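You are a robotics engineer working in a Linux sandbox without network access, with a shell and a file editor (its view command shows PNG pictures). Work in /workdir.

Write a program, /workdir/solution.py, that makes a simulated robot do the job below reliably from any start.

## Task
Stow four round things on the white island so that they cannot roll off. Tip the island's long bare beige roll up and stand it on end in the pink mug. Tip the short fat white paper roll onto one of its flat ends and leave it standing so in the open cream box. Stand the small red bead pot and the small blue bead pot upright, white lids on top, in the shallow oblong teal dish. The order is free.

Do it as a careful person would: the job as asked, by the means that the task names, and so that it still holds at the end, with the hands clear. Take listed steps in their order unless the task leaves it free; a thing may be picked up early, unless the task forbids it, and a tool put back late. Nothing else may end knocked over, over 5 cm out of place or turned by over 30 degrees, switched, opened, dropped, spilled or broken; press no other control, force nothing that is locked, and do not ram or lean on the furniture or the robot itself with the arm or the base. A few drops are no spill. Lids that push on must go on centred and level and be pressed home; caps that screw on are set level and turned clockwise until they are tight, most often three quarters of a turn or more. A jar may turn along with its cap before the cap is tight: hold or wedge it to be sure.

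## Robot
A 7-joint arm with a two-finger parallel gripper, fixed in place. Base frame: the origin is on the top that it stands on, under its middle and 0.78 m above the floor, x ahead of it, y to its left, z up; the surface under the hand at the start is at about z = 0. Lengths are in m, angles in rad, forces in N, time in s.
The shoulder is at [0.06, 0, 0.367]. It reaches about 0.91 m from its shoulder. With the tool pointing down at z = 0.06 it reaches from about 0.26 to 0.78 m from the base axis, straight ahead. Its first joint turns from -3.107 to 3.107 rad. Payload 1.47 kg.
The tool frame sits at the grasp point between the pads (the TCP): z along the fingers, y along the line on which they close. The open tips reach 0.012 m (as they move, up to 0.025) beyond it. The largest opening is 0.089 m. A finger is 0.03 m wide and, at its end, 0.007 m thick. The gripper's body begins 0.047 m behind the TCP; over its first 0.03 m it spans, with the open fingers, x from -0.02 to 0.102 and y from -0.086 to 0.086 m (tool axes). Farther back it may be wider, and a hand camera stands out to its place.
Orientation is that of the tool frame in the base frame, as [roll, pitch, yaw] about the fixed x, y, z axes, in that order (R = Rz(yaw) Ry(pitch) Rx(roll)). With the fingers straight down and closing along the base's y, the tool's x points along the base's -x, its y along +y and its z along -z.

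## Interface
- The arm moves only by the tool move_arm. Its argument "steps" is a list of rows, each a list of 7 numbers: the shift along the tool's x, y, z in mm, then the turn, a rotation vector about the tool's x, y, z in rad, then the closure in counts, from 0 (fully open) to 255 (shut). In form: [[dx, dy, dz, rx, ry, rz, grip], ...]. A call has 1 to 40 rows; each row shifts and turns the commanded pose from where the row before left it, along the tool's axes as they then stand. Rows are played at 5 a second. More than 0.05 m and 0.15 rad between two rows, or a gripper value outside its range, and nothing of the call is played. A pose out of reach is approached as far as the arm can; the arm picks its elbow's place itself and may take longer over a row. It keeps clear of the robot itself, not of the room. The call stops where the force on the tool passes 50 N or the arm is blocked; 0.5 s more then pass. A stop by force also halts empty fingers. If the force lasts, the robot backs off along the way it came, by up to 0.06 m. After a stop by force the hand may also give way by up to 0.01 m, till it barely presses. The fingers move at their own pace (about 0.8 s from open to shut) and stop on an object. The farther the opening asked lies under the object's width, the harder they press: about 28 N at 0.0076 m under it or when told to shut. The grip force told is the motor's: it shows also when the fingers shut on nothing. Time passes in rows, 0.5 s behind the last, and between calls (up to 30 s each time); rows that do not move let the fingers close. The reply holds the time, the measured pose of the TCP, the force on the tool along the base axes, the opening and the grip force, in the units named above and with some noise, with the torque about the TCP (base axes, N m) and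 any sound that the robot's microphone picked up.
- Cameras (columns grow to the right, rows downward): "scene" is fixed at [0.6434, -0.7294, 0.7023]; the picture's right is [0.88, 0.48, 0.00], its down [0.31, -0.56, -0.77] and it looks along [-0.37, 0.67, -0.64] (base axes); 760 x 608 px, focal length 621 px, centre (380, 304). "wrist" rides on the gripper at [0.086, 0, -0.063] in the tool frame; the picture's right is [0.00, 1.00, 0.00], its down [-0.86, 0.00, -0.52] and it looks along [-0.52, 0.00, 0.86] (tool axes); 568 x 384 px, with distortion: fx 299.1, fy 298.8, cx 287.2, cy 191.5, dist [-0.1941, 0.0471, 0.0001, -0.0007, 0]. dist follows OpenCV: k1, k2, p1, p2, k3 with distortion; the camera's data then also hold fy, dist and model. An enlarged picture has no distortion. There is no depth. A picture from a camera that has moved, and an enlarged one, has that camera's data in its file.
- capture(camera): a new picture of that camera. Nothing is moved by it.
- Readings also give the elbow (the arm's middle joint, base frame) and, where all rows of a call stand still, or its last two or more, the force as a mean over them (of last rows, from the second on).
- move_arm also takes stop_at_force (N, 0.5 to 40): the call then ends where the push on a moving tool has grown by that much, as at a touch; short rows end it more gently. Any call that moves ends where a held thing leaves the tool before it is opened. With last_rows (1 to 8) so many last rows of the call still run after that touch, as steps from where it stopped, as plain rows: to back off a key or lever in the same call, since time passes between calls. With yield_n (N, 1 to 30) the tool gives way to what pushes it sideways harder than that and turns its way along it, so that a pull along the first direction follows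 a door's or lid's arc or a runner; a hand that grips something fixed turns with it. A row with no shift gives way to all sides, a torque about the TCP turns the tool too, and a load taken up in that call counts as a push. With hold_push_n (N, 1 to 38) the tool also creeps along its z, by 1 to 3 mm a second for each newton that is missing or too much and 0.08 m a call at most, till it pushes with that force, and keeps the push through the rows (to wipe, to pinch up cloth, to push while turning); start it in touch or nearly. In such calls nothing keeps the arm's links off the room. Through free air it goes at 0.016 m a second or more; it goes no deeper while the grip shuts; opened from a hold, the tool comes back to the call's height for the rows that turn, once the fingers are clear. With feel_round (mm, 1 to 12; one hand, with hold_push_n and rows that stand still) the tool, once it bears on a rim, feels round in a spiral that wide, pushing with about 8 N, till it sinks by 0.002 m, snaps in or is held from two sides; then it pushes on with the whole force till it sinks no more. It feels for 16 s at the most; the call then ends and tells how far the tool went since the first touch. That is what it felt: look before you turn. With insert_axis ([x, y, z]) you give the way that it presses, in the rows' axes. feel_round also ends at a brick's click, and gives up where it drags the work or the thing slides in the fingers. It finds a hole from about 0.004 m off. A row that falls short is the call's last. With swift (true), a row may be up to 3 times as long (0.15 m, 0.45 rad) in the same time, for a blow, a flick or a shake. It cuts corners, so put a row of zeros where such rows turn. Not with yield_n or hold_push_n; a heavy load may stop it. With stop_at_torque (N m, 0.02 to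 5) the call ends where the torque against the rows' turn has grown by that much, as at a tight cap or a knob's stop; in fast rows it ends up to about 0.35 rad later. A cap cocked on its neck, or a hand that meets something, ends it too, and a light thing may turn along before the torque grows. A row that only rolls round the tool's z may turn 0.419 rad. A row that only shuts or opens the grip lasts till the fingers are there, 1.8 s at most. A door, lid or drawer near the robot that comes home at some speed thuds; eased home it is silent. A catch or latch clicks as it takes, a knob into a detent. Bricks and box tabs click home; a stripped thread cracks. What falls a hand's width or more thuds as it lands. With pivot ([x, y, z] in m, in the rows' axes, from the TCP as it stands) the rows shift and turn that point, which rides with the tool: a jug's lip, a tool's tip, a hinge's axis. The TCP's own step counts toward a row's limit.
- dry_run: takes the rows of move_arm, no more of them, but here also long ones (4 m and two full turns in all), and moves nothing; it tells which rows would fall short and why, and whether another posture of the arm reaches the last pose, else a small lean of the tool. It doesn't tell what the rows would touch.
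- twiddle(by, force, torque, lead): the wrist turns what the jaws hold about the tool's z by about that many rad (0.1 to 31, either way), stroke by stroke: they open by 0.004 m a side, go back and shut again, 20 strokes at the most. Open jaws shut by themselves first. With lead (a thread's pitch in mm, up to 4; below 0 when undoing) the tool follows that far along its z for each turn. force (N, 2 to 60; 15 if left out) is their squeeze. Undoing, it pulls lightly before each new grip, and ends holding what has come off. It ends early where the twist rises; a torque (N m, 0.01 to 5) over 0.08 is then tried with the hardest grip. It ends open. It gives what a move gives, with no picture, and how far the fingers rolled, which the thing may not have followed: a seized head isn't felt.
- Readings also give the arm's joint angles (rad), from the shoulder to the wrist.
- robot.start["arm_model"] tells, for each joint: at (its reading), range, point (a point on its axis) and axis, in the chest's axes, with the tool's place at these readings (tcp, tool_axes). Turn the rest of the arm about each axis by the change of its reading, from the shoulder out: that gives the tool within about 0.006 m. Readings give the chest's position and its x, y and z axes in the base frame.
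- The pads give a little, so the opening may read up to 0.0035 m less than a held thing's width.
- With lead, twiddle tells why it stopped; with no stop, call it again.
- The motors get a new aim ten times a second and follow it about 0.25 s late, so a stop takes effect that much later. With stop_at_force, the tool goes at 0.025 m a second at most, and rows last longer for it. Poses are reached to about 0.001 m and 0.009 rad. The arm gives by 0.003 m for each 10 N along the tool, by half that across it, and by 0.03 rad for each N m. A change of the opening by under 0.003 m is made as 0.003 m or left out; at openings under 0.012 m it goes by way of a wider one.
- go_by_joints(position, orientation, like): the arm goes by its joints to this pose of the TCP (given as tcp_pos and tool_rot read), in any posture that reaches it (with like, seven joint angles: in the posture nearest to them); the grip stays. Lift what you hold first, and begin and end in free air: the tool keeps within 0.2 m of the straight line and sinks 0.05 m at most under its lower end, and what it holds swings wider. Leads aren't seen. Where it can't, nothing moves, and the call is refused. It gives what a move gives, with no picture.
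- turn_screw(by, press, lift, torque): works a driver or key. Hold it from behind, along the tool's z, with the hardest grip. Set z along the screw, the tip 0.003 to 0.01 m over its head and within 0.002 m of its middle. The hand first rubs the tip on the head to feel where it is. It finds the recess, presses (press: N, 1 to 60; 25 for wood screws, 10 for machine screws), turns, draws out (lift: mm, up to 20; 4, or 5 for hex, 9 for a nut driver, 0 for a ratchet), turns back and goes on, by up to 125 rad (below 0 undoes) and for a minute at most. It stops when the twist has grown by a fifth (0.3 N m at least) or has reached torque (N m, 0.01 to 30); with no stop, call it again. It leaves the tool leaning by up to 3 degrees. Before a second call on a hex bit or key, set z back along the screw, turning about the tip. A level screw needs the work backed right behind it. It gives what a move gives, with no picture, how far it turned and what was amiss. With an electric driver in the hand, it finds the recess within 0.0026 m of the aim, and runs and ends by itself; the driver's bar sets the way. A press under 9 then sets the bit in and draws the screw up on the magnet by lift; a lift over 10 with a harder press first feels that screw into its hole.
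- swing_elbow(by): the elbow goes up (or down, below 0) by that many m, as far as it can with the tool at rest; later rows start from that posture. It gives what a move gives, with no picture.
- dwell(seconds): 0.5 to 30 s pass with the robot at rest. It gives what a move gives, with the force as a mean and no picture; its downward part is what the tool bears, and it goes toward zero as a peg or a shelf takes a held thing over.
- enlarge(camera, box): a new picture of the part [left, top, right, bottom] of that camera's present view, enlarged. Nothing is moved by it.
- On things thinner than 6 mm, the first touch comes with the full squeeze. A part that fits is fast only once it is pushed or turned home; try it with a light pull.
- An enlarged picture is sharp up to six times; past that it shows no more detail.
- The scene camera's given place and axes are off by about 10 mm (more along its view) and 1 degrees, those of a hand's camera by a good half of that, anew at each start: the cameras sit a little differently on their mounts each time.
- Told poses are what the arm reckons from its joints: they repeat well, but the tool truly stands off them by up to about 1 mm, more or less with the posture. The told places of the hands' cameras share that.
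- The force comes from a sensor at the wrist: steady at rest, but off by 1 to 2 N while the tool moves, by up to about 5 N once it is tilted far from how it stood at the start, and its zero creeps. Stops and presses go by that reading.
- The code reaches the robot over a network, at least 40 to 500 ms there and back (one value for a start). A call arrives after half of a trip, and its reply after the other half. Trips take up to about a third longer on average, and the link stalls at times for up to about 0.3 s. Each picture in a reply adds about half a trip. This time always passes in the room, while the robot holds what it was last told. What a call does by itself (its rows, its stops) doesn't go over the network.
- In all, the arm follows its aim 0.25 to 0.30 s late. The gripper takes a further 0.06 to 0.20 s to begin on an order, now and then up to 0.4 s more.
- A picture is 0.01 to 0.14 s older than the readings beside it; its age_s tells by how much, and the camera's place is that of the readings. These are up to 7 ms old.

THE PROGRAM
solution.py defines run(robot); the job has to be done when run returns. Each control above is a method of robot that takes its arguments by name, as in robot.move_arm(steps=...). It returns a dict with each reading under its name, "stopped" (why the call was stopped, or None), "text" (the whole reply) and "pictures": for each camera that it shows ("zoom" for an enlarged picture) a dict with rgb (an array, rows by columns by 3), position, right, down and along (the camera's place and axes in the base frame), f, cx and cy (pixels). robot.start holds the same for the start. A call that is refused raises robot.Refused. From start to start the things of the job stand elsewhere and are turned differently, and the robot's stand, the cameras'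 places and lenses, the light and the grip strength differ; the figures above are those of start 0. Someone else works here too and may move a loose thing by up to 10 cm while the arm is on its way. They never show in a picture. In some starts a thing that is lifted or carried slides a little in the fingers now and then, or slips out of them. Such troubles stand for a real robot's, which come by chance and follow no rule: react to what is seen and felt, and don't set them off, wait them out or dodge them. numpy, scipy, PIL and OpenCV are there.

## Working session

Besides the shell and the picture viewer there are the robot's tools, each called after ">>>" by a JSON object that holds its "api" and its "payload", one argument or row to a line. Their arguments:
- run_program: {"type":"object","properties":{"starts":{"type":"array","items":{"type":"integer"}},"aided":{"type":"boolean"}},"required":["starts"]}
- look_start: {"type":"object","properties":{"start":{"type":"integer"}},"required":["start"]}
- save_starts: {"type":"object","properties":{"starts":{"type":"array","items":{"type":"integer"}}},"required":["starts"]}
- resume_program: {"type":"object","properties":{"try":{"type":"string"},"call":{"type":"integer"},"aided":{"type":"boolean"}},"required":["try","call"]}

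Start 0 reads:
clock: 0.0
tcp_pos: [0.4552, 0.0844, 0.3092]
tool_rot: [3.141, 0.0, 3.141]
contact_force: [0.0, 0.0, 0.0]
moment: [0.0, 0.0, 0.0]
finger_gap: 0.0888
grasp_force: 0.0
joint angles: [1.573, -0.628, -1.182, 2.267, -0.62, 1.216, -2.428]
elbow: [0.109, -0.1559, 0.616]
chest position: [-0.0, 0.0001, 0.3669]
chest axes: [[1.0, -0.0002, 0.0], [0.0002, 1.0, 0.0], [0.0, 0.0, 1.0]]
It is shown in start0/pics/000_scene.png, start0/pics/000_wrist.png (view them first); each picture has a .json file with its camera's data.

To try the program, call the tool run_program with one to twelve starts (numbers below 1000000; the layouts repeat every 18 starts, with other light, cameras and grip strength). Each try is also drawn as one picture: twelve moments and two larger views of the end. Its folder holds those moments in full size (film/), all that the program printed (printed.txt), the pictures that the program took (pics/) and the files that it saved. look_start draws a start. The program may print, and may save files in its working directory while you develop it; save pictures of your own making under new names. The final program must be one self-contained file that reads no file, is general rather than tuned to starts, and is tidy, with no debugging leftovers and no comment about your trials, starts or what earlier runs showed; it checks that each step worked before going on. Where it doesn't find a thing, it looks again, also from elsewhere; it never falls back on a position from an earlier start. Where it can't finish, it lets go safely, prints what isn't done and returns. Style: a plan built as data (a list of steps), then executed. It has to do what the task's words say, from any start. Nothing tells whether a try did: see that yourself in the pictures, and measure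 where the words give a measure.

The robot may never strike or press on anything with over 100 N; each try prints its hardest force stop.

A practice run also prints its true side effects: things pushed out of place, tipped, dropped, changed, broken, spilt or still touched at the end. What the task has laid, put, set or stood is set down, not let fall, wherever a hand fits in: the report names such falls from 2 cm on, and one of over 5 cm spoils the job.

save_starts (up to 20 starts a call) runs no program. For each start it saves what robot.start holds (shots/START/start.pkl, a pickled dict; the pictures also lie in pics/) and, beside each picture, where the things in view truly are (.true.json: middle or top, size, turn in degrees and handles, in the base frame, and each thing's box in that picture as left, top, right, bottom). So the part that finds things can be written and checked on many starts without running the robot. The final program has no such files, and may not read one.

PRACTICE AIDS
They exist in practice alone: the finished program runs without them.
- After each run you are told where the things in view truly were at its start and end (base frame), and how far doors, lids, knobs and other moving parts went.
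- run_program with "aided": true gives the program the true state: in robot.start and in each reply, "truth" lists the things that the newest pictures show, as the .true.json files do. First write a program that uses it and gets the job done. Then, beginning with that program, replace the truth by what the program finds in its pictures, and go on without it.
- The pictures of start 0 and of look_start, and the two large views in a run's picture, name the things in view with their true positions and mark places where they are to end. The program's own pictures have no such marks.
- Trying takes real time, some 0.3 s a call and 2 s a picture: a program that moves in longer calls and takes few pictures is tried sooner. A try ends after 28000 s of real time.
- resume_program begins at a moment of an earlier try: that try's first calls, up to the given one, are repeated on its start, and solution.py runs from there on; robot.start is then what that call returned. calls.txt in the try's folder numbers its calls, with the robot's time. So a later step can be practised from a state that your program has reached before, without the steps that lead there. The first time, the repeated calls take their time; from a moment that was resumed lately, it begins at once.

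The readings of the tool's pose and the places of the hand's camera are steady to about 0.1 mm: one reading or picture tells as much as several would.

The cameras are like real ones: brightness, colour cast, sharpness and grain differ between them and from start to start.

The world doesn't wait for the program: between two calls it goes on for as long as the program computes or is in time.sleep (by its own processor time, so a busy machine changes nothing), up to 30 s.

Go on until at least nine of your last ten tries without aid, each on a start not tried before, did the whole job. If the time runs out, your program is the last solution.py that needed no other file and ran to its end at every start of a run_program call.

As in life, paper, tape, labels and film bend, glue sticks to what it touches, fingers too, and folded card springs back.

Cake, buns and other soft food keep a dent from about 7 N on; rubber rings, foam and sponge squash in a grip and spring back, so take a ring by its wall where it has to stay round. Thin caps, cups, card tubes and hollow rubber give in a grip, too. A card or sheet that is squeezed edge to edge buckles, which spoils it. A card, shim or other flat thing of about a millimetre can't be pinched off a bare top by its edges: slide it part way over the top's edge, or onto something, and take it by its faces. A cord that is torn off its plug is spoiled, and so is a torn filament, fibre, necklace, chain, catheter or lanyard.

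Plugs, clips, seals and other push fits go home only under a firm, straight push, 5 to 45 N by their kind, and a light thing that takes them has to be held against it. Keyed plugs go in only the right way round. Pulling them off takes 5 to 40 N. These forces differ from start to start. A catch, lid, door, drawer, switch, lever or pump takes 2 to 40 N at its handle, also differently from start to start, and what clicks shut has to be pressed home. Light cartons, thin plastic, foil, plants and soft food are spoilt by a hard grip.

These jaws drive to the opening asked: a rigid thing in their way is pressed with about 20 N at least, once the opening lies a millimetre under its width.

```bash
cd /workdir && ls -laR . | head -50 && cat start0/pics/*.json && nproc && free -g && python3 -c "import numpy, scipy, cv2, PIL; print(numpy.__version__, scipy.__version__, cv2.__version__, PIL.__version__)"; python3 --version
```

```text
.:
total 16
drwxr-xr-x  4 agent agent 4096 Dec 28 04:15 .
drwxr-xr-x 22 root  root  4096 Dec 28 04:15 ..
drwxr-xr-x  2 agent agent 4096 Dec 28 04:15 pics
drwxr-xr-x  3 agent agent 4096 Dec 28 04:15 start0

./pics:
total 8
drwxr-xr-x 2 agent agent 4096 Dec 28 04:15 .
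drwxr-xr-x 4 agent agent 4096 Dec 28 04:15 ..

./start0:
total 12
drwxr-xr-x 3 agent agent 4096 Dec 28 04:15 .
drwxr-xr-x 4 agent agent 4096 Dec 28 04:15 ..
drwxr-xr-x 2 agent agent 4096 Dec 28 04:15 pics

./start0/pics:
total 996
drwxr-xr-x 2 agent agent   4096 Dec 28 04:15 .
drwxr-xr-x 3 agent agent   4096 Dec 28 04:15 ..
-rw-r--r-- 1 agent agent    198 Jan  1  1970 000_scene.json
-rw-r--r-- 1 agent agent 705985 Jan  1  1970 000_scene.png
-rw-r--r-- 1 agent agent    276 Jan  1  1970 000_wrist.json
-rw-r--r-- 1 agent agent 293333 Jan  1  1970 000_wrist.png
{"position": [0.6434, -0.7294, 0.7023], "right": [0.8781, 0.4786, 0.0], "down": [0.3074, -0.5641, -0.7663], "along": [-0.3667, 0.6729, -0.6424], "f": 621.4, "cx": 380.0, "cy": 304.0, "age_s": 0.051}{"position": [0.3684, 0.0846, 0.3722], "right": [0.0009, 1.0, -0.0008], "down": [0.8552, -0.0003, 0.5182], "along": [0.5182, -0.0012, -0.8552], "f": 299.1, "cx": 287.2, "cy": 191.5, "fy": 298.8, "dist": [-0.1941, 0.0471, 0.0001, -0.0007, 0], "model": "radial", "age_s": 0.026}2
               total        used        free      shared  buff/cache   available
Mem:               3           0           3           0           0           3
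Swap:              0           0           0
2.3.5 1.16.1 4.12.0 12.3.0
Python 3.13.15
```

View /workdir/start0/pics/000_scene.png

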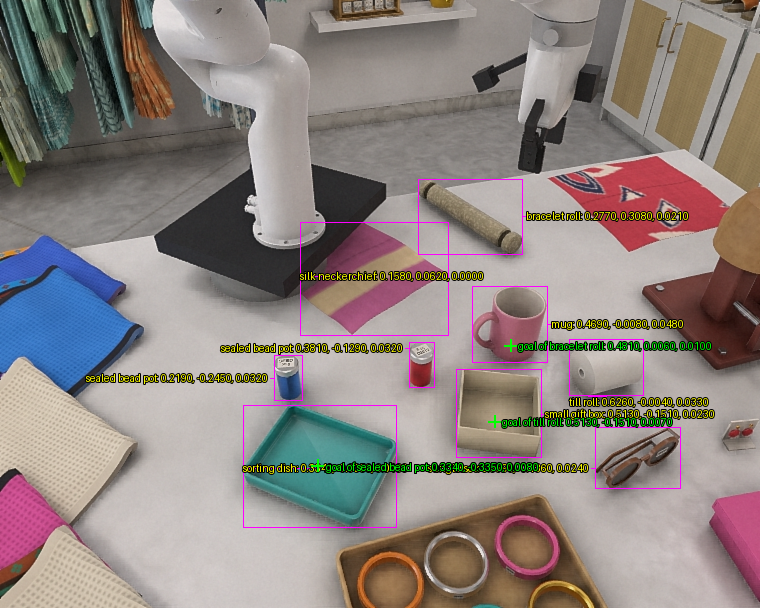

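View /workdir/start0/pics/000_wrist.png

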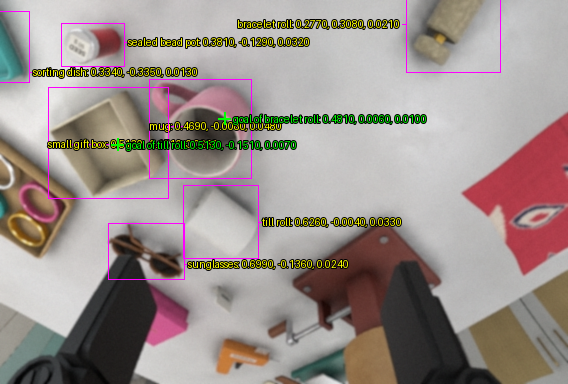

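>>> {"api": "save_starts", "payload": {
  "starts": [0,1,2,3,4,5,6,7,8,9,10,11,12,13,14,15,16,17]
}}

```text
shots/0: start.pkl, pics/000_scene.true.json, pics/000_wrist.true.json
shots/1: start.pkl, pics/000_scene.true.json, pics/000_wrist.true.json
shots/2: start.pkl, pics/000_scene.true.json, pics/000_wrist.true.json
shots/3: start.pkl, pics/000_scene.true.json, pics/000_wrist.true.json
shots/4: start.pkl, pics/000_scene.true.json, pics/000_wrist.true.json
shots/5: start.pkl, pics/000_scene.true.json, pics/000_wrist.true.json
shots/6: start.pkl, pics/000_scene.true.json, pics/000_wrist.true.json
shots/7: start.pkl, pics/000_scene.true.json, pics/000_wrist.true.json
shots/8: start.pkl, pics/000_scene.true.json, pics/000_wrist.true.json
shots/9: start.pkl, pics/000_scene.true.json, pics/000_wrist.true.json
shots/10: start.pkl, pics/000_scene.true.json, pics/000_wrist.true.json
shots/11: start.pkl, pics/000_scene.true.json, pics/000_wrist.true.json
shots/12: start.pkl, pics/000_scene.true.json, pics/000_wrist.true.json
shots/13: start.pkl, pics/000_scene.true.json, pics/000_wrist.true.json
shots/14: start.pkl, pics/000_scene.true.json, pics/000_wrist.true.json
shots/15: start.pkl, pics/000_scene.true.json, pics/000_wrist.true.json
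shots/16: start.pkl, pics/000_scene.true.json, pics/000_wrist.true.json
shots/17: start.pkl, pics/000_scene.true.json, pics/000_wrist.true.json
```

```bash
cd /workdir && ls -R shots/0; cat shots/0/pics/000_scene.true.json; echo; cat shots/0/pics/000_wrist.true.json; python3 -c "
import pickle
s=pickle.load(open('shots/0/start.pkl','rb'))
for k,v in s.items():
    if k=='pictures':
        for c,p in v.items(): print(c,{a:(b if a!='rgb' else b.shape) for a,b in p.items()})
    else: print(k,v)
"
```

```text
shots/0:
pics
start.pkl

shots/0/pics:
000_scene.json
000_scene.png
000_scene.true.json
000_wrist.json
000_wrist.png
000_wrist.true.json
{"time_s": 0.0, "things": [{"name": "bracelet roll", "centre": [0.277, 0.308, 0.021], "size": [0.27, 0.042, 0.042], "yaw": 155.0, "tilt": 0, "foot_top_z": [0.0, 0.042], "box": [418, 179, 522, 254]}, {"name": "mug", "centre": [0.469, -0.008, 0.048], "size": [0.116, 0.078, 0.095], "yaw": -132.0, "tilt": 0, "foot_top_z": [0.0, 0.095], "handles": [[0.433, -0.047, 0.056]], "box": [472, 286, 547, 362]}, {"name": "till roll", "centre": [0.626, -0.004, 0.033], "size": [0.08, 0.066, 0.066], "yaw": -134.0, "tilt": 0, "foot_top_z": [0.0, 0.066], "box": [569, 339, 643, 395]}, {"name": "small gift box", "centre": [0.513, -0.151, 0.023], "size": [0.11, 0.11, 0.045], "yaw": -71.0, "tilt": 0, "foot_top_z": [0.0, 0.045], "box": [456, 369, 541, 457]}, {"name": "sealed bead pot", "centre": [0.381, -0.129, 0.032], "size": [0.036, 0.036, 0.064], "yaw": -123.0, "tilt": 0, "foot_top_z": [0.0, 0.064], "box": [409, 342, 434, 387]}, {"name": "sorting dish", "centre": [0.334, -0.335, 0.013], "size": [0.17, 0.13, 0.025], "yaw": 4.0, "tilt": 0, "foot_top_z": [0.0, 0.025], "box": [243, 405, 396, 527]}, {"name": "sealed bead pot", "centre": [0.219, -0.245, 0.032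], "size": [0.036, 0.036, 0.064], "yaw": 34.0, "tilt": 0, "foot_top_z": [0.0, 0.064], "box": [274, 355, 302, 400]}, {"name": "silk neckerchief", "centre": [0.158, 0.062, 0.0], "corners": [[0.083, 0.211, 0.001], [0.009, -0.016, 0.001], [0.238, -0.093, 0.001], [0.313, 0.134, 0.001]], "top_z": 0.002, "own_corners": [[0.238, -0.093, 0.001], [0.313, 0.134, 0.001], [0.083, 0.211, 0.001], [0.009, -0.016, 0.001]], "lies_open": 1.0, "box": [300, 222, 448, 335]}, {"name": "sunglasses", "centre": [0.699, -0.136, 0.024], "size": [0.128, 0.03, 0.048], "yaw": 57.0, "tilt": 0, "foot_top_z": [0.0, 0.048], "box": [595, 427, 680, 488]}]}
{"time_s": 0.0, "things": [{"name": "bracelet roll", "centre": [0.277, 0.308, 0.021], "size": [0.27, 0.042, 0.042], "yaw": 155.0, "tilt": 0, "foot_top_z": [0.0, 0.042], "box": [406, -19, 500, 72]}, {"name": "mug", "centre": [0.469, -0.008, 0.048], "size": [0.116, 0.078, 0.095], "yaw": -132.0, "tilt": 0, "foot_top_z": [0.0, 0.095], "handles": [[0.433, -0.047, 0.056]], "box": [149, 79, 251, 178]}, {"name": "till roll", "centre": [0.626, -0.004, 0.033], "size": [0.08, 0.066, 0.066], "yaw": -134.0, "tilt": 0, "foot_top_z": [0.0, 0.066], "box": [183, 185, 258, 258]}, {"name": "small gift box", "centre": [0.513, -0.151, 0.023], "size": [0.11, 0.11, 0.045], "yaw": -71.0, "tilt": 0, "foot_top_z": [0.0, 0.045], "box": [48, 87, 168, 198]}, {"name": "sealed bead pot", "centre": [0.381, -0.129, 0.032], "size": [0.036, 0.036, 0.064], "yaw": -123.0, "tilt": 0, "foot_top_z": [0.0, 0.064], "box": [61, 23, 124, 66]}, {"name": "sorting dish", "centre": [0.334, -0.335, 0.013], "size": [0.17, 0.13, 0.025], "yaw": 4.0, "tilt": 0, "foot_top_z": [0.0, 0.025], "box": [-5, 11, 29, 82]}, {"name": "sealed bead pot", "centre": [0.219, -0.245, 0.032], "size": [0.036, 0.036, 0.064], "yaw":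 34.0, "tilt": 0, "foot_top_z": [0.0, 0.064]}, {"name": "silk neckerchief", "centre": [0.158, 0.062, 0.0], "corners": [[0.083, 0.211, 0.001], [0.009, -0.016, 0.001], [0.238, -0.093, 0.001], [0.313, 0.134, 0.001]], "top_z": 0.002, "own_corners": [[0.238, -0.093, 0.001], [0.313, 0.134, 0.001], [0.083, 0.211, 0.001], [0.009, -0.016, 0.001]], "lies_open": 1.0}, {"name": "sunglasses", "centre": [0.699, -0.136, 0.024], "size": [0.128, 0.03, 0.048], "yaw": 57.0, "tilt": 0, "foot_top_z": [0.0, 0.048], "box": [108, 223, 184, 279]}]}stopped None
text clock: 0.0
tcp_pos: [0.4552, 0.0844, 0.3092]
tool_rot: [3.141, 0.0, 3.141]
contact_force: [0.0, 0.0, 0.0]
moment: [0.0, 0.0, 0.0]
finger_gap: 0.0888
grasp_force: 0.0
joint angles: [1.573, -0.628, -1.182, 2.267, -0.62, 1.216, -2.428]
elbow: [0.109, -0.1559, 0.616]
chest position: [-0.0, 0.0001, 0.3669]
chest axes: [[1.0, -0.0002, 0.0], [0.0002, 1.0, 0.0], [0.0, 0.0, 1.0]]
clock 0.0
tcp_pos [0.4552, 0.0844, 0.3092]
tool_rot [3.141, 0.0, 3.141]
contact_force [0.0, 0.0, 0.0]
moment [0.0, 0.0, 0.0]
finger_gap 0.0888
grasp_force 0.0
joint angles [1.573, -0.628, -1.182, 2.267, -0.62, 1.216, -2.428]
elbow [0.109, -0.1559, 0.616]
chest position [-0.0, 0.0001, 0.3669]
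chest axes [[1.0, -0.0002, 0.0], [0.0002, 1.0, 0.0], [0.0, 0.0, 1.0]]
scene {'position': array([ 0.6434, -0.7294,  0.7023]), 'right': array([0.8781, 0.4786, 0.    ]), 'down': array([ 0.3074, -0.5641, -0.7663]), 'along': array([-0.3667,  0.6729, -0.6424]), 'f': 621.4, 'cx': 380.0, 'cy': 304.0, 'age_s': 0.051, 'rgb': (608, 760, 3)}
wrist {'position': array([0.3684, 0.0846, 0.3722]), 'right': array([ 9.e-04,  1.e+00, -8.e-04]), 'down': array([ 8.552e-01, -3.000e-04,  5.182e-01]), 'along': array([ 0.5182, -0.0012, -0.8552]), 'f': 299.1, 'cx': 287.2, 'cy': 191.5, 'fy': 298.8, 'dist': array([-1.941e-01,  4.710e-02,  1.000e-04, -7.000e-04,  0.000e+00]), 'model': 'radial', 'age_s': 0.026, 'rgb': (384, 568, 3)}
arm_model {'at': [1.57237, -0.62849, -1.18089, 2.26666, -0.61907, 1.21615, -2.42828], 'range': [[-3.05433, 3.05433], [-2.02458, 2.05949], [-3.05433, 3.05433], [-0.05236, 3.15905], [-3.05433, 3.05433], [-1.65806, 3.10669], [-3.05433, 3.05433]], 'point': [[0.06, 0.0, 0.0], [0.06, 0.0, 0.0], [0.0603, -0.1723, 0.237], [0.1088, -0.1561, 0.2488], [0.3976, 0.0346, 0.1891], [0.3976, 0.0346, 0.1891], [0.4551, 0.0843, 0.0922]], 'axis': [[0.0, 0.0, 1.0], [-1.0, -0.0015, 0.0], [0.0009, -0.588, 0.8089], [-0.3812, 0.7476, 0.5438], [0.709, 0.6139, -0.347], [-0.6547, 0.7559, -0.0005], [0.0006, -0.0002, -1.0]], 'slides': [False, False, False, False, False, False, False], 'tcp': [0.4552, 0.0843, -0.0576], 'tool_axes': [[-1.0, -0.0006, -0.0006], [-0.0006, 1.0, -0.0002], [0.0006, -0.0002, -1.0]]}
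```

```bash
cd /workdir && cat > tools_sheet.py <<'E'
import pickle, numpy as np, cv2, json
for g in range(3):
    ims=[]
    for i in range(g*6,g*6+6):
        s=pickle.load(open(f'shots/{i}/start.pkl','rb'))
        im=s['pictures']['scene']['rgb'].copy()
        im=cv2.resize(im,(760,608))
        cv2.putText(im,str(i),(10,40),0,1.2,(255,0,0),3)
        ims.append(im)
    sh=np.vstack([np.hstack(ims[:3]),np.hstack(ims[3:])])
    cv2.imwrite(f'pics/sheet{g}.png',sh[...,::-1])
for i in range(18):
    s=pickle.load(open(f'shots/{i}/start.pkl','rb'))
    p=s['pictures']['scene']
    print(i,s['tcp_pos'],s['tool_rot'],s['finger_gap'],p['position'],p['along'],p['f'],p['rgb'].shape, s['pictures']['wrist']['rgb'].shape, s['pictures']['wrist']['f'], s['pictures']['wrist']['dist'])
    t=json.load(open(f'shots/{i}/pics/000_scene.true.json'))
    for th in t['things']:
        print('    ',th['name'],th['centre'],th.get('size'),th.get('yaw'),th.get('tilt'),th.get('foot_top_z'), 'r=%.2f'%np.hypot(*th['centre'][:2]))
E
python3 tools_sheet.py
```

```text
0 [0.4552, 0.0844, 0.3092] [3.141, 0.0, 3.141] 0.0888 [ 0.6434 -0.7294  0.7023] [-0.3667  0.6729 -0.6424] 621.4 (608, 760, 3) (384, 568, 3) 299.1 [-1.941e-01  4.710e-02  1.000e-04 -7.000e-04  0.000e+00]
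     bracelet roll [0.277, 0.308, 0.021] [0.27, 0.042, 0.042] 155.0 0 [0.0, 0.042] r=0.41
     mug [0.469, -0.008, 0.048] [0.116, 0.078, 0.095] -132.0 0 [0.0, 0.095] r=0.47
     till roll [0.626, -0.004, 0.033] [0.08, 0.066, 0.066] -134.0 0 [0.0, 0.066] r=0.63
     small gift box [0.513, -0.151, 0.023] [0.11, 0.11, 0.045] -71.0 0 [0.0, 0.045] r=0.53
     sealed bead pot [0.381, -0.129, 0.032] [0.036, 0.036, 0.064] -123.0 0 [0.0, 0.064] r=0.40
     sorting dish [0.334, -0.335, 0.013] [0.17, 0.13, 0.025] 4.0 0 [0.0, 0.025] r=0.47
     sealed bead pot [0.219, -0.245, 0.032] [0.036, 0.036, 0.064] 34.0 0 [0.0, 0.064] r=0.33
     silk neckerchief [0.158, 0.062, 0.0] None None None None r=0.17
     sunglasses [0.699, -0.136, 0.024] [0.128, 0.03, 0.048] 57.0 0 [0.0, 0.048] r=0.71
1 [0.3848, 0.2578, 0.3807] [3.14, 0.002, -3.14] 0.0888 [1.2122 0.3837 0.6796] [-0.7001 -0.4149 -0.5811] 666.3 (608, 760, 3) (384, 568, 3) 299.1 [-1.941e-01  4.710e-02  1.000e-04 -7.000e-04  0.000e+00]
     bracelet roll [0.79, -0.138, 0.021] [0.27, 0.042, 0.042] 117.0 0 [0.0, 0.042] r=0.80
     mug [0.526, -0.287, 0.048] [0.116, 0.078, 0.095] -176.0 0 [0.0, 0.095] r=0.60
     till roll [0.647, -0.254, 0.033] [0.08, 0.066, 0.066] 82.0 0 [0.0, 0.066] r=0.70
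     small gift box [0.482, -0.149, 0.023] [0.11, 0.11, 0.045] 74.0 0 [0.0, 0.045] r=0.50
     sealed bead pot [0.762, 0.311, 0.032] [0.036, 0.036, 0.064] -50.0 0 [0.0, 0.064] r=0.82
     sorting dish [0.468, 0.03, 0.013] [0.17, 0.13, 0.025] 20.0 0 [0.0, 0.025] r=0.47
     sealed bead pot [0.658, -0.016, 0.032] [0.036, 0.036, 0.064] 90.0 0 [0.0, 0.064] r=0.66
     bangle [0.292, 0.212, 0.013] [0.078, 0.078, 0.016] -142.0 0 [0.005, 0.021] r=0.36
     bangle [0.295, 0.131, 0.013] [0.078, 0.078, 0.016] -108.0 0 [0.005, 0.021] r=0.32
     bangle [0.205, 0.215, 0.013] [0.078, 0.078, 0.016] -154.0 0 [0.005, 0.021] r=0.30
     bangle tray [0.25, 0.13, 0.013] [0.27, 0.19, 0.025] -90.0 0 [0.0, 0.025] r=0.28
     bangle [0.204, 0.128, 0.013] [0.078, 0.078, 0.016] 162.0 0 [0.005, 0.021] r=0.24
     bangle [0.29, 0.044, 0.013] [0.078, 0.078, 0.016] -146.0 0 [0.005, 0.021] r=0.29
2 [0.4341, 0.0985, 0.3979] [3.14, 0.0, -3.14] 0.0889 [0.8064 0.3737 1.0059] [-0.5428 -0.155  -0.8255] 709.5 (608, 760, 3) (384, 568, 3) 299.1 [-1.941e-01  4.710e-02  1.000e-04 -7.000e-04  0.000e+00]
     bracelet roll [-0.013, 0.498, 0.021] [0.27, 0.042, 0.042] 100.0 0 [0.0, 0.042] r=0.50
     mug [0.352, 0.392, 0.048] [0.116, 0.078, 0.095] -78.0 0 [0.0, 0.095] r=0.53
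     till roll [0.232, 0.454, 0.033] [0.08, 0.066, 0.066] 82.0 0 [0.0, 0.066] r=0.51
     small gift box [0.482, 0.404, 0.023] [0.11, 0.11, 0.045] 171.0 0 [0.0, 0.045] r=0.63
     sealed bead pot [0.311, 0.186, 0.032] [0.036, 0.036, 0.064] -106.0 0 [0.0, 0.064] r=0.36
     sorting dish [0.474, -0.004, 0.013] [0.17, 0.13, 0.025] -46.0 0 [0.0, 0.025] r=0.47
     sealed bead pot [0.296, 0.269, 0.032] [0.036, 0.036, 0.064] 161.0 0 [0.0, 0.064] r=0.40
     bangle [0.655, 0.119, 0.013] [0.078, 0.078, 0.016] 72.0 0 [0.005, 0.021] r=0.67
     bangle [0.658, 0.039, 0.013] [0.078, 0.078, 0.016] 38.0 0 [0.005, 0.021] r=0.66
3 [0.5132, 0.03, 0.3267] [-3.142, 0.002, 3.14] 0.0888 [1.097  0.514  0.9698] [-0.5327 -0.3829 -0.7547] 720.8 (608, 760, 3) (384, 568, 3) 299.1 [-1.941e-01  4.710e-02  1.000e-04 -7.000e-04  0.000e+00]
     bracelet roll [0.908, 0.052, 0.021] [0.27, 0.042, 0.042] 121.0 0 [0.0, 0.043] r=0.91
     mug [0.642, -0.053, 0.048] [0.116, 0.078, 0.095] 134.0 0 [0.0, 0.095] r=0.64
     till roll [0.656, 0.104, 0.033] [0.08, 0.066, 0.066] -56.0 0 [0.0, 0.066] r=0.66
     small gift box [0.476, 0.181, 0.023] [0.11, 0.11, 0.045] -122.0 0 [0.0, 0.045] r=0.51
     sealed bead pot [0.694, 0.224, 0.032] [0.036, 0.036, 0.064] 81.0 0 [0.0, 0.064] r=0.73
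     sorting dish [0.457, 0.478, 0.013] [0.17, 0.13, 0.025] 169.0 0 [0.0, 0.025] r=0.66
     sealed bead pot [0.596, 0.336, 0.032] [0.036, 0.036, 0.064] 108.0 0 [0.0, 0.064] r=0.68
     sunglasses [0.36, 0.052, 0.024] [0.128, 0.03, 0.048] -78.0 0 [0.0, 0.048] r=0.36
     hat stretcher block [0.57, -0.296, 0.182] None None None None r=0.64
     earring holder [0.348, -0.11, 0.02] [0.04, 0.021, 0.04] -100.0 0 [0.0, 0.04] r=0.36
     hat stretcher crank [0.377, -0.245, 0.032] None None None None r=0.45
     small gift box lid [0.2, -0.04, 0.039] [0.118, 0.118, 0.018] -96.0 0 [0.03, 0.048] r=0.20
     bangle [0.29, 0.244, 0.013] [0.078, 0.078, 0.016] -146.0 0 [0.005, 0.021] r=0.38
     small gift box [0.2, -0.04, 0.023] [0.11, 0.11, 0.045] -96.0 0 [0.0, 0.045] r=0.20
4 [0.2285, 0.3212, 0.4098] [-3.142, -0.002, -3.14] 0.0889 [-0.0676  0.8598  0.8   ] [ 0.2942 -0.644  -0.7063] 577.0 (608, 760, 3) (384, 568, 3) 299.1 [-1.941e-01  4.710e-02  1.000e-04 -7.000e-04  0.000e+00]
     bracelet roll [0.025, 0.409, 0.021] [0.27, 0.042, 0.042] 136.0 0 [0.0, 0.042] r=0.41
     mug [0.418, 0.509, 0.048] [0.116, 0.078, 0.095] -130.0 0 [0.0, 0.095] r=0.66
     till roll [0.346, 0.378, 0.033] [0.08, 0.066, 0.066] -72.0 0 [0.0, 0.066] r=0.51
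     small gift box [0.419, 0.231, 0.023] [0.11, 0.11, 0.045] -9.0 0 [0.0, 0.045] r=0.48
     sealed bead pot [0.28, -0.084, 0.032] [0.036, 0.036, 0.064] 136.0 0 [0.0, 0.064] r=0.29
     sorting dish [0.394, 0.049, 0.013] [0.17, 0.13, 0.025] 21.0 0 [0.0, 0.025] r=0.40
     sealed bead pot [0.373, -0.137, 0.032] [0.036, 0.036, 0.064] 61.0 0 [0.0, 0.064] r=0.40
5 [0.3009, -0.3232, 0.3829] [3.142, 0.0, 3.142] 0.0888 [1.2928 0.0193 0.6422] [-0.8179 -0.2674 -0.5094] 725.0 (608, 760, 3) (384, 568, 3) 299.1 [-1.941e-01  4.710e-02  1.000e-04 -7.000e-04  0.000e+00]
     bracelet roll [0.656, -0.472, 0.021] [0.27, 0.042, 0.042] -106.0 0 [0.0, 0.042] r=0.81
     mug [0.353, -0.48, 0.048] [0.116, 0.078, 0.095] 167.0 0 [0.0, 0.095] r=0.60
     till roll [0.624, -0.271, 0.033] [0.08, 0.066, 0.066] 18.0 0 [0.0, 0.066] r=0.68
     small gift box [0.49, -0.187, 0.023] [0.11, 0.11, 0.045] 142.0 0 [0.0, 0.045] r=0.52
     sealed bead pot [0.723, -0.249, 0.032] [0.036, 0.036, 0.064] -36.0 0 [0.0, 0.064] r=0.76
     sorting dish [0.699, -0.007, 0.013] [0.17, 0.13, 0.025] 177.0 0 [0.0, 0.025] r=0.70
     sealed bead pot [0.774, -0.149, 0.032] [0.036, 0.036, 0.064] 3.0 0 [0.0, 0.064] r=0.79
     hat stretcher block [0.194, -0.612, 0.182] None None None None r=0.64
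     sunglasses [0.291, -0.218, 0.024] [0.128, 0.03, 0.048] -123.0 0 [0.0, 0.048] r=0.36
     earring holder [0.169, -0.324, 0.02] [0.04, 0.021, 0.04] -145.0 0 [0.0, 0.04] r=0.37
     small gift box lid [0.113, -0.17, 0.039] [0.118, 0.118, 0.018] -141.0 0 [0.03, 0.048] r=0.20
     hat stretcher crank [0.094, -0.44, 0.032] None None None None r=0.45
     small gift box [0.113, -0.17, 0.023] [0.11, 0.11, 0.045] -141.0 0 [0.0, 0.045] r=0.20
6 [0.3684, -0.3465, 0.3331] [-3.14, 0.0, 3.141] 0.0888 [1.02   0.3676 0.7619] [-0.5176 -0.5766 -0.6321] 627.8 (608, 760, 3) (384, 568, 3) 299.1 [-1.941e-01  4.710e-02  1.000e-04 -7.000e-04  0.000e+00]
     bracelet roll [0.588, -0.619, 0.021] [0.27, 0.042, 0.042] -59.0 0 [0.0, 0.042] r=0.85
     mug [0.383, -0.473, 0.048] [0.116, 0.078, 0.095] -48.0 0 [0.0, 0.095] r=0.61
     till roll [0.546, -0.363, 0.033] [0.08, 0.066, 0.066] -69.0 0 [0.0, 0.066] r=0.66
     small gift box [0.429, -0.256, 0.023] [0.11, 0.11, 0.045] 49.0 0 [0.0, 0.045] r=0.50
     sealed bead pot [0.624, -0.247, 0.032] [0.036, 0.036, 0.064] -143.0 0 [0.0, 0.064] r=0.67
     sorting dish [0.699, -0.111, 0.013] [0.17, 0.13, 0.025] -101.0 0 [0.0, 0.025] r=0.71
     sealed bead pot [0.74, 0.057, 0.032] [0.036, 0.036, 0.064] 90.0 0 [0.0, 0.064] r=0.74
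     sunglasses [0.291, -0.218, 0.024] [0.128, 0.03, 0.048] -123.0 0 [0.0, 0.048] r=0.36
     hat stretcher block [0.194, -0.612, 0.182] None None None None r=0.64
     earring holder [0.169, -0.324, 0.02] [0.04, 0.021, 0.04] -145.0 0 [0.0, 0.04] r=0.37
     hat stretcher crank [0.094, -0.44, 0.032] None None None None r=0.45
     small gift box lid [0.113, -0.17, 0.039] [0.118, 0.118, 0.018] -141.0 0 [0.03, 0.048] r=0.20
     small gift box [0.113, -0.17, 0.023] [0.11, 0.11, 0.045] -141.0 0 [0.0, 0.045] r=0.20
     bangle [0.377, -0.033, 0.013] [0.078, 0.078, 0.016] 169.0 0 [0.005, 0.021] r=0.38
7 [0.5056, -0.0222, 0.3618] [3.142, 0.0, 3.141] 0.0889 [0.3776 0.588  0.8995] [-0.0696 -0.6223 -0.7797] 698.2 (608, 760, 3) (384, 568, 3) 299.1 [-1.941e-01  4.710e-02  1.000e-04 -7.000e-04  0.000e+00]
     bracelet roll [0.136, -0.182, 0.021] [0.27, 0.042, 0.042] 49.0 0 [0.0, 0.042] r=0.23
     mug [0.301, 0.237, 0.048] [0.116, 0.078, 0.095] 78.0 0 [0.0, 0.095] r=0.38
     till roll [0.387, -0.028, 0.033] [0.08, 0.066, 0.066] 83.0 0 [0.0, 0.066] r=0.39
     small gift box [0.517, 0.077, 0.023] [0.11, 0.11, 0.045] 45.0 0 [0.0, 0.045] r=0.52
     sealed bead pot [0.373, 0.103, 0.032] [0.036, 0.036, 0.064] 156.0 0 [0.0, 0.064] r=0.39
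     sorting dish [0.668, -0.238, 0.013] [0.17, 0.13, 0.025] -153.0 0 [0.0, 0.025] r=0.71
     sealed bead pot [0.486, -0.187, 0.032] [0.036, 0.036, 0.064] 151.0 0 [0.0, 0.064] r=0.52
     bangle [0.674, 0.188, 0.013] [0.078, 0.078, 0.016] 79.0 0 [0.005, 0.021] r=0.70
     bangle [0.733, 0.123, 0.013] [0.078, 0.078, 0.016] 117.0 0 [0.005, 0.021] r=0.74
8 [0.2278, 0.3399, 0.3273] [-3.14, 0.001, 3.141] 0.0888 [1.0183 0.0122 0.6862] [-0.8356  0.0708 -0.5448] 723.9 (608, 760, 3) (384, 568, 3) 299.1 [-1.941e-01  4.710e-02  1.000e-04 -7.000e-04  0.000e+00]
     bracelet roll [0.043, -0.239, 0.021] [0.27, 0.042, 0.042] -146.0 0 [0.0, 0.042] r=0.24
     mug [0.019, 0.332, 0.048] [0.116, 0.078, 0.095] -95.0 0 [0.0, 0.095] r=0.33
     till roll [0.31, 0.105, 0.033] [0.08, 0.066, 0.066] 175.0 0 [0.0, 0.066] r=0.33
     small gift box [0.198, 0.25, 0.023] [0.11, 0.11, 0.045] 12.0 0 [0.0, 0.045] r=0.32
     sealed bead pot [0.305, 0.19, 0.032] [0.036, 0.036, 0.064] -41.0 0 [0.0, 0.064] r=0.36
     sorting dish [0.439, 0.303, 0.013] [0.17, 0.13, 0.025] -180.0 0 [0.0, 0.025] r=0.53
     sealed bead pot [0.497, 0.062, 0.032] [0.036, 0.036, 0.064] 107.0 0 [0.0, 0.064] r=0.50
     sunglasses [0.105, 0.399, 0.024] [0.128, 0.03, 0.048] -178.0 0 [0.0, 0.048] r=0.41
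     bangle [0.294, 0.46, 0.013] [0.078, 0.078, 0.016] 124.0 0 [0.005, 0.021] r=0.55
     bangle [0.382, 0.455, 0.013] [0.078, 0.078, 0.016] 162.0 0 [0.005, 0.021] r=0.59
     bangle [0.294, 0.543, 0.013] [0.078, 0.078, 0.016] 65.0 0 [0.005, 0.021] r=0.62
     bangle tray [0.38, 0.5, 0.013] [0.27, 0.19, 0.025] 180.0 0 [0.0, 0.025] r=0.63
     bangle [0.378, 0.546, 0.013] [0.078, 0.078, 0.016] 72.0 0 [0.005, 0.021] r=0.66
     bangle [0.462, 0.458, 0.013] [0.078, 0.078, 0.016] 128.0 0 [0.005, 0.021] r=0.65
     small gift box lid [0.01, 0.55, 0.039] [0.118, 0.118, 0.018] 174.0 0 [0.03, 0.048] r=0.55
     small gift box [0.01, 0.55, 0.023] [0.11, 0.11, 0.045] 174.0 0 [0.0, 0.045] r=0.55
9 [0.4216, -0.2487, 0.32] [3.142, 0.0, -3.141] 0.0887 [ 0.9276 -0.975   0.7925] [-0.4141  0.5904 -0.6928] 644.4 (608, 760, 3) (384, 568, 3) 299.1 [-1.941e-01  4.710e-02  1.000e-04 -7.000e-04  0.000e+00]
     bracelet roll [0.451, -0.703, 0.021] [0.27, 0.042, 0.042] 133.0 0 [0.0, 0.042] r=0.84
     mug [0.54, -0.512, 0.048] [0.116, 0.078, 0.095] -72.0 0 [0.0, 0.095] r=0.74
     till roll [0.539, -0.226, 0.033] [0.08, 0.066, 0.066] 139.0 0 [0.0, 0.066] r=0.58
     small gift box [0.373, -0.286, 0.023] [0.11, 0.11, 0.045] 46.0 0 [0.0, 0.045] r=0.47
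     sealed bead pot [0.767, -0.204, 0.032] [0.036, 0.036, 0.064] -26.0 0 [0.0, 0.064] r=0.79
     sorting dish [0.618, -0.099, 0.013] [0.17, 0.13, 0.025] 49.0 0 [0.0, 0.025] r=0.63
     sealed bead pot [0.735, -0.021, 0.032] [0.036, 0.036, 0.064] -107.0 0 [0.0, 0.064] r=0.74
     sunglasses [0.291, -0.218, 0.024] [0.128, 0.03, 0.048] -123.0 0 [0.0, 0.048] r=0.36
     bangle [0.377, -0.033, 0.013] [0.078, 0.078, 0.016] 169.0 0 [0.005, 0.021] r=0.38
     earring holder [0.169, -0.324, 0.02] [0.04, 0.021, 0.04] -145.0 0 [0.0, 0.04] r=0.37
     bangle [0.443, 0.026, 0.013] [0.078, 0.078, 0.016] -153.0 0 [0.005, 0.021] r=0.44
     small gift box lid [0.113, -0.17, 0.039] [0.118, 0.118, 0.018] -141.0 0 [0.03, 0.048] r=0.20
     bangle [0.318, 0.026, 0.013] [0.078, 0.078, 0.016] 110.0 0 [0.005, 0.021] r=0.32
     bangle tray [0.41, 0.057, 0.013] [0.27, 0.19, 0.025] -135.0 0 [0.0, 0.025] r=0.41
     small gift box [0.113, -0.17, 0.023] [0.11, 0.11, 0.045] -141.0 0 [0.0, 0.045] r=0.20
10 [0.1836, 0.4119, 0.3779] [-3.14, -0.002, -3.141] 0.0887 [ 0.5068 -0.2968  0.9638] [-0.2448  0.4803 -0.8423] 538.6 (608, 760, 3) (384, 568, 3) 299.1 [-1.941e-01  4.710e-02  1.000e-04 -7.000e-04  0.000e+00]
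     bracelet roll [0.008, 0.299, 0.021] [0.27, 0.042, 0.042] -157.0 0 [0.0, 0.042] r=0.30
     mug [0.374, 0.582, 0.048] [0.116, 0.078, 0.095] 175.0 0 [0.0, 0.095] r=0.69
     till roll [0.181, 0.476, 0.033] [0.08, 0.066, 0.066] 3.0 0 [0.0, 0.066] r=0.51
     small gift box [0.36, 0.376, 0.023] [0.11, 0.11, 0.045] 80.0 0 [0.0, 0.045] r=0.52
     sealed bead pot [0.33, 0.2, 0.032] [0.036, 0.036, 0.064] -26.0 0 [0.0, 0.064] r=0.39
     sorting dish [0.39, -0.075, 0.013] [0.17, 0.13, 0.025] -169.0 0 [0.0, 0.025] r=0.40
     sealed bead pot [0.316, 0.07, 0.032] [0.036, 0.036, 0.064] 140.0 0 [0.0, 0.064] r=0.32
     hat stretcher block [0.38, 0.746, 0.182] None None None None r=0.84
11 [0.4043, 0.1361, 0.3808] [-3.14, -0.002, -3.14] 0.0888 [ 0.93   -0.8331  0.9023] [-0.2997  0.5601 -0.7723] 522.3 (608, 760, 3) (384, 568, 3) 299.1 [-1.941e-01  4.710e-02  1.000e-04 -7.000e-04  0.000e+00]
     bracelet roll [0.707, -0.555, 0.021] [0.27, 0.042, 0.042] -97.0 0 [0.0, 0.043] r=0.90
     mug [0.478, -0.357, 0.048] [0.116, 0.078, 0.095] 156.0 0 [0.0, 0.095] r=0.60
     till roll [0.595, -0.283, 0.033] [0.08, 0.066, 0.066] 167.0 0 [0.0, 0.066] r=0.66
     small gift box [0.496, -0.17, 0.023] [0.11, 0.11, 0.045] -35.0 0 [0.0, 0.045] r=0.52
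     sealed bead pot [0.664, -0.193, 0.032] [0.036, 0.036, 0.064] 15.0 0 [0.0, 0.064] r=0.69
     sorting dish [0.624, -0.046, 0.013] [0.17, 0.13, 0.025] 61.0 0 [0.0, 0.025] r=0.63
     sealed bead pot [0.866, -0.014, 0.032] [0.036, 0.036, 0.064] -113.0 0 [0.0, 0.064] r=0.87
     bangle [0.412, 0.123, 0.013] [0.078, 0.078, 0.016] 117.0 0 [0.005, 0.021] r=0.43
     bangle [0.474, 0.184, 0.013] [0.078, 0.078, 0.016] 162.0 0 [0.005, 0.021] r=0.51
     bangle [0.353, 0.062, 0.013] [0.078, 0.078, 0.016] 110.0 0 [0.005, 0.021] r=0.36
     bangle tray [0.445, 0.092, 0.013] [0.27, 0.19, 0.025] -135.0 0 [0.0, 0.025] r=0.45
     bangle [0.478, 0.061, 0.013] [0.078, 0.078, 0.016] -153.0 0 [0.005, 0.021] r=0.48
     bangle [0.533, 0.12, 0.013] [0.078, 0.078, 0.016] 173.0 0 [0.005, 0.021] r=0.55
     bangle [0.413, 0.003, 0.013] [0.078, 0.078, 0.016] 169.0 0 [0.005, 0.021] r=0.41
12 [0.445, -0.1284, 0.3263] [-3.141, 0.0, -3.139] 0.0888 [ 0.8087 -1.0002  0.6878] [-0.3505  0.6911 -0.6321] 668.3 (608, 760, 3) (384, 568, 3) 299.1 [-1.941e-01  4.710e-02  1.000e-04 -7.000e-04  0.000e+00]
     bracelet roll [0.588, -0.524, 0.021] [0.27, 0.042, 0.042] 91.0 0 [0.0, 0.042] r=0.79
     mug [0.332, -0.427, 0.048] [0.116, 0.078, 0.095] 111.0 0 [0.0, 0.095] r=0.54
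     till roll [0.614, -0.284, 0.033] [0.08, 0.066, 0.066] -106.0 0 [0.0, 0.066] r=0.68
     small gift box [0.501, -0.208, 0.023] [0.11, 0.11, 0.045] 115.0 0 [0.0, 0.045] r=0.54
     sealed bead pot [0.496, -0.406, 0.032] [0.036, 0.036, 0.064] -22.0 0 [0.0, 0.064] r=0.64
     sorting dish [0.64, 0.029, 0.013] [0.17, 0.13, 0.025] -133.0 0 [0.0, 0.025] r=0.64
     sealed bead pot [0.712, -0.132, 0.032] [0.036, 0.036, 0.064] -66.0 0 [0.0, 0.064] r=0.72
     bangle [0.377, -0.033, 0.013] [0.078, 0.078, 0.016] 169.0 0 [0.005, 0.021] r=0.38
     bangle [0.443, 0.026, 0.013] [0.078, 0.078, 0.016] -153.0 0 [0.005, 0.021] r=0.44
     sunglasses [0.291, -0.218, 0.024] [0.128, 0.03, 0.048] -123.0 0 [0.0, 0.048] r=0.36
     bangle [0.318, 0.026, 0.013] [0.078, 0.078, 0.016] 110.0 0 [0.005, 0.021] r=0.32
     bangle tray [0.41, 0.057, 0.013] [0.27, 0.19, 0.025] -135.0 0 [0.0, 0.025] r=0.41
     bangle [0.497, 0.085, 0.013] [0.078, 0.078, 0.016] 173.0 0 [0.005, 0.021] r=0.50
     bangle [0.376, 0.088, 0.013] [0.078, 0.078, 0.016] 117.0 0 [0.005, 0.021] r=0.39
     bangle [0.438, 0.149, 0.013] [0.078, 0.078, 0.016] 162.0 0 [0.005, 0.021] r=0.46
     small gift box lid [0.113, -0.17, 0.039] [0.118, 0.118, 0.018] -141.0 0 [0.03, 0.048] r=0.20
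13 [0.5155, -0.0503, 0.3776] [3.142, 0.0, 3.142] 0.0887 [ 0.5398 -0.7347  0.7933] [-0.2683  0.6557 -0.7057] 546.3 (608, 760, 3) (384, 568, 3) 299.1 [-1.941e-01  4.710e-02  1.000e-04 -7.000e-04  0.000e+00]
     bracelet roll [0.316, 0.296, 0.021] [0.27, 0.042, 0.042] 156.0 0 [0.0, 0.042] r=0.43
     mug [0.646, 0.0, 0.048] [0.116, 0.078, 0.095] 146.0 0 [0.0, 0.095] r=0.65
     till roll [0.267, 0.117, 0.033] [0.08, 0.066, 0.066] -112.0 0 [0.0, 0.066] r=0.29
     small gift box [0.409, -0.061, 0.023] [0.11, 0.11, 0.045] 95.0 0 [0.0, 0.045] r=0.41
     sealed bead pot [0.308, -0.161, 0.032] [0.036, 0.036, 0.064] 58.0 0 [0.0, 0.064] r=0.35
     sorting dish [0.266, -0.358, 0.013] [0.17, 0.13, 0.025] -110.0 0 [0.0, 0.025] r=0.45
     sealed bead pot [0.095, -0.336, 0.032] [0.036, 0.036, 0.064] 155.0 0 [0.0, 0.064] r=0.35
     hat stretcher block [0.725, 0.188, 0.182] None None None None r=0.75
     sunglasses [0.628, -0.207, 0.024] [0.128, 0.03, 0.048] 57.0 0 [0.0, 0.048] r=0.66
     earring holder [0.751, -0.101, 0.02] [0.04, 0.021, 0.04] 35.0 0 [0.0, 0.04] r=0.76
14 [0.3644, -0.0385, 0.3865] [-3.141, 0.0, 3.141] 0.0888 [1.2922 0.0876 0.757 ] [-0.7264 -0.3477 -0.5929] 715.1 (608, 760, 3) (384, 568, 3) 299.1 [-1.941e-01  4.710e-02  1.000e-04 -7.000e-04  0.000e+00]
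     bracelet roll [0.5, -0.641, 0.021] [0.27, 0.042, 0.042] -87.0 0 [0.0, 0.042] r=0.81
     mug [0.361, -0.425, 0.048] [0.116, 0.078, 0.095] -67.0 0 [0.0, 0.095] r=0.56
     till roll [0.547, -0.359, 0.033] [0.08, 0.066, 0.066] 81.0 0 [0.0, 0.066] r=0.65
     small gift box [0.448, -0.282, 0.023] [0.11, 0.11, 0.045] 138.0 0 [0.0, 0.045] r=0.53
     sealed bead pot [0.597, -0.14, 0.032] [0.036, 0.036, 0.064] 156.0 0 [0.0, 0.064] r=0.61
     sorting dish [0.708, -0.012, 0.013] [0.17, 0.13, 0.025] -178.0 0 [0.0, 0.025] r=0.71
     sealed bead pot [0.715, -0.2, 0.032] [0.036, 0.036, 0.064] -132.0 0 [0.0, 0.064] r=0.74
     bangle [0.377, -0.033, 0.013] [0.078, 0.078, 0.016] 169.0 0 [0.005, 0.021] r=0.38
     bangle [0.318, 0.026, 0.013] [0.078, 0.078, 0.016] 110.0 0 [0.005, 0.021] r=0.32
     bangle [0.443, 0.026, 0.013] [0.078, 0.078, 0.016] -153.0 0 [0.005, 0.021] r=0.44
     bangle [0.376, 0.088, 0.013] [0.078, 0.078, 0.016] 117.0 0 [0.005, 0.021] r=0.39
     bangle tray [0.41, 0.057, 0.013] [0.27, 0.19, 0.025] -135.0 0 [0.0, 0.025] r=0.41
     sunglasses [0.291, -0.218, 0.024] [0.128, 0.03, 0.048] -123.0 0 [0.0, 0.048] r=0.36
     bangle [0.497, 0.085, 0.013] [0.078, 0.078, 0.016] 173.0 0 [0.005, 0.021] r=0.50
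     bangle [0.438, 0.149, 0.013] [0.078, 0.078, 0.016] 162.0 0 [0.005, 0.021] r=0.46
     small gift box lid [0.113, -0.17, 0.039] [0.118, 0.118, 0.018] -141.0 0 [0.03, 0.048] r=0.20
15 [0.4568, 0.0744, 0.3169] [3.142, 0.0, 3.141] 0.0888 [ 0.3621 -0.703   1.0351] [ 0.0336  0.5522 -0.833 ] 603.8 (608, 760, 3) (384, 568, 3) 299.1 [-1.941e-01  4.710e-02  1.000e-04 -7.000e-04  0.000e+00]
     bracelet roll [0.163, -0.132, 0.021] [0.27, 0.042, 0.042] -157.0 0 [0.0, 0.042] r=0.21
     mug [0.376, 0.125, 0.048] [0.116, 0.078, 0.095] 46.0 0 [0.0, 0.095] r=0.40
     till roll [0.687, -0.01, 0.033] [0.08, 0.066, 0.066] 43.0 0 [0.0, 0.066] r=0.69
     small gift box [0.597, 0.089, 0.023] [0.11, 0.11, 0.045] 53.0 0 [0.0, 0.045] r=0.60
     sealed bead pot [0.62, -0.193, 0.032] [0.036, 0.036, 0.064] 47.0 0 [0.0, 0.064] r=0.65
     sorting dish [0.84, -0.17, 0.013] [0.17, 0.13, 0.025] 11.0 0 [0.0, 0.025] r=0.86
     sealed bead pot [0.74, -0.439, 0.032] [0.036, 0.036, 0.064] -18.0 0 [0.0, 0.064] r=0.86
     hat stretcher block [0.236, 0.301, 0.182] None None None None r=0.38
     sunglasses [0.631, 0.204, 0.024] [0.128, 0.03, 0.048] 147.0 0 [0.0, 0.048] r=0.66
     earring holder [0.525, 0.326, 0.02] [0.04, 0.021, 0.04] 125.0 0 [0.0, 0.04] r=0.62
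     hat stretcher crank [0.409, 0.401, 0.032] None None None None r=0.57
16 [0.3183, 0.2913, 0.3336] [3.14, 0.002, 3.14] 0.0887 [0.7894 0.7477 0.806 ] [-0.3745 -0.584  -0.7202] 567.3 (608, 760, 3) (384, 568, 3) 299.1 [-1.941e-01  4.710e-02  1.000e-04 -7.000e-04  0.000e+00]
     bracelet roll [0.251, -0.138, 0.021] [0.27, 0.042, 0.042] -90.0 0 [0.0, 0.042] r=0.29
     mug [0.231, 0.357, 0.048] [0.116, 0.078, 0.095] 141.0 0 [0.0, 0.095] r=0.43
     till roll [0.613, 0.259, 0.033] [0.08, 0.066, 0.066] 175.0 0 [0.0, 0.066] r=0.67
     small gift box [0.391, 0.346, 0.023] [0.11, 0.11, 0.045] 89.0 0 [0.0, 0.045] r=0.52
     sealed bead pot [0.733, 0.069, 0.032] [0.036, 0.036, 0.064] 37.0 0 [0.0, 0.064] r=0.74
     sorting dish [0.592, 0.391, 0.013] [0.17, 0.13, 0.025] 9.0 0 [0.0, 0.025] r=0.71
     sealed bead pot [0.782, 0.271, 0.032] [0.036, 0.036, 0.064] -51.0 0 [0.0, 0.064] r=0.83
     sunglasses [0.302, 0.49, 0.024] [0.128, 0.03, 0.048] -168.0 0 [0.0, 0.048] r=0.58
     hat stretcher block [-0.046, 0.28, 0.182] None None None None r=0.28
     earring holder [0.141, 0.502, 0.02] [0.04, 0.021, 0.04] 170.0 0 [0.0, 0.04] r=0.52
17 [0.1736, -0.3797, 0.3857] [3.142, 0.0, -3.141] 0.0888 [ 0.4022 -0.8794  0.8461] [ 0.0433  0.6307 -0.7748] 700.6 (608, 760, 3) (384, 568, 3) 299.1 [-1.941e-01  4.710e-02  1.000e-04 -7.000e-04  0.000e+00]
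     bracelet roll [0.669, -0.474, 0.021] [0.27, 0.042, 0.042] 134.0 0 [0.0, 0.042] r=0.82
     mug [0.417, -0.433, 0.048] [0.116, 0.078, 0.095] -110.0 0 [0.0, 0.095] r=0.60
     till roll [0.627, -0.556, 0.033] [0.08, 0.066, 0.066] 53.0 0 [0.0, 0.066] r=0.84
     small gift box [0.461, -0.26, 0.023] [0.11, 0.11, 0.045] -131.0 0 [0.0, 0.045] r=0.53
     sealed bead pot [0.6, -0.115, 0.032] [0.036, 0.036, 0.064] 91.0 0 [0.0, 0.064] r=0.61
     sorting dish [0.781, -0.064, 0.013] [0.17, 0.13, 0.025] 113.0 0 [0.0, 0.025] r=0.78
     sealed bead pot [0.623, -0.295, 0.032] [0.036, 0.036, 0.064] 46.0 0 [0.0, 0.064] r=0.69
     hat stretcher block [0.194, -0.612, 0.182] None None None None r=0.64
     hat stretcher crank [0.093, -0.44, 0.032] None None None None r=0.45
     earring holder [0.169, -0.324, 0.02] [0.04, 0.021, 0.04] -145.0 0 [0.0, 0.04] r=0.37
     small gift box lid [0.113, -0.17, 0.039] [0.118, 0.118, 0.018] -141.0 0 [0.03, 0.048] r=0.20
     sunglasses [0.291, -0.218, 0.024] [0.128, 0.03, 0.048] -123.0 0 [0.0, 0.048] r=0.36
     small gift box [0.113, -0.17, 0.023] [0.11, 0.11, 0.045] -141.0 0 [0.0, 0.045] r=0.20
     tagging gun [-0.075, -0.347, 0.014] [0.145, 0.128, 0.028] -115.0 0 [0.0, 0.028] r=0.36
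```

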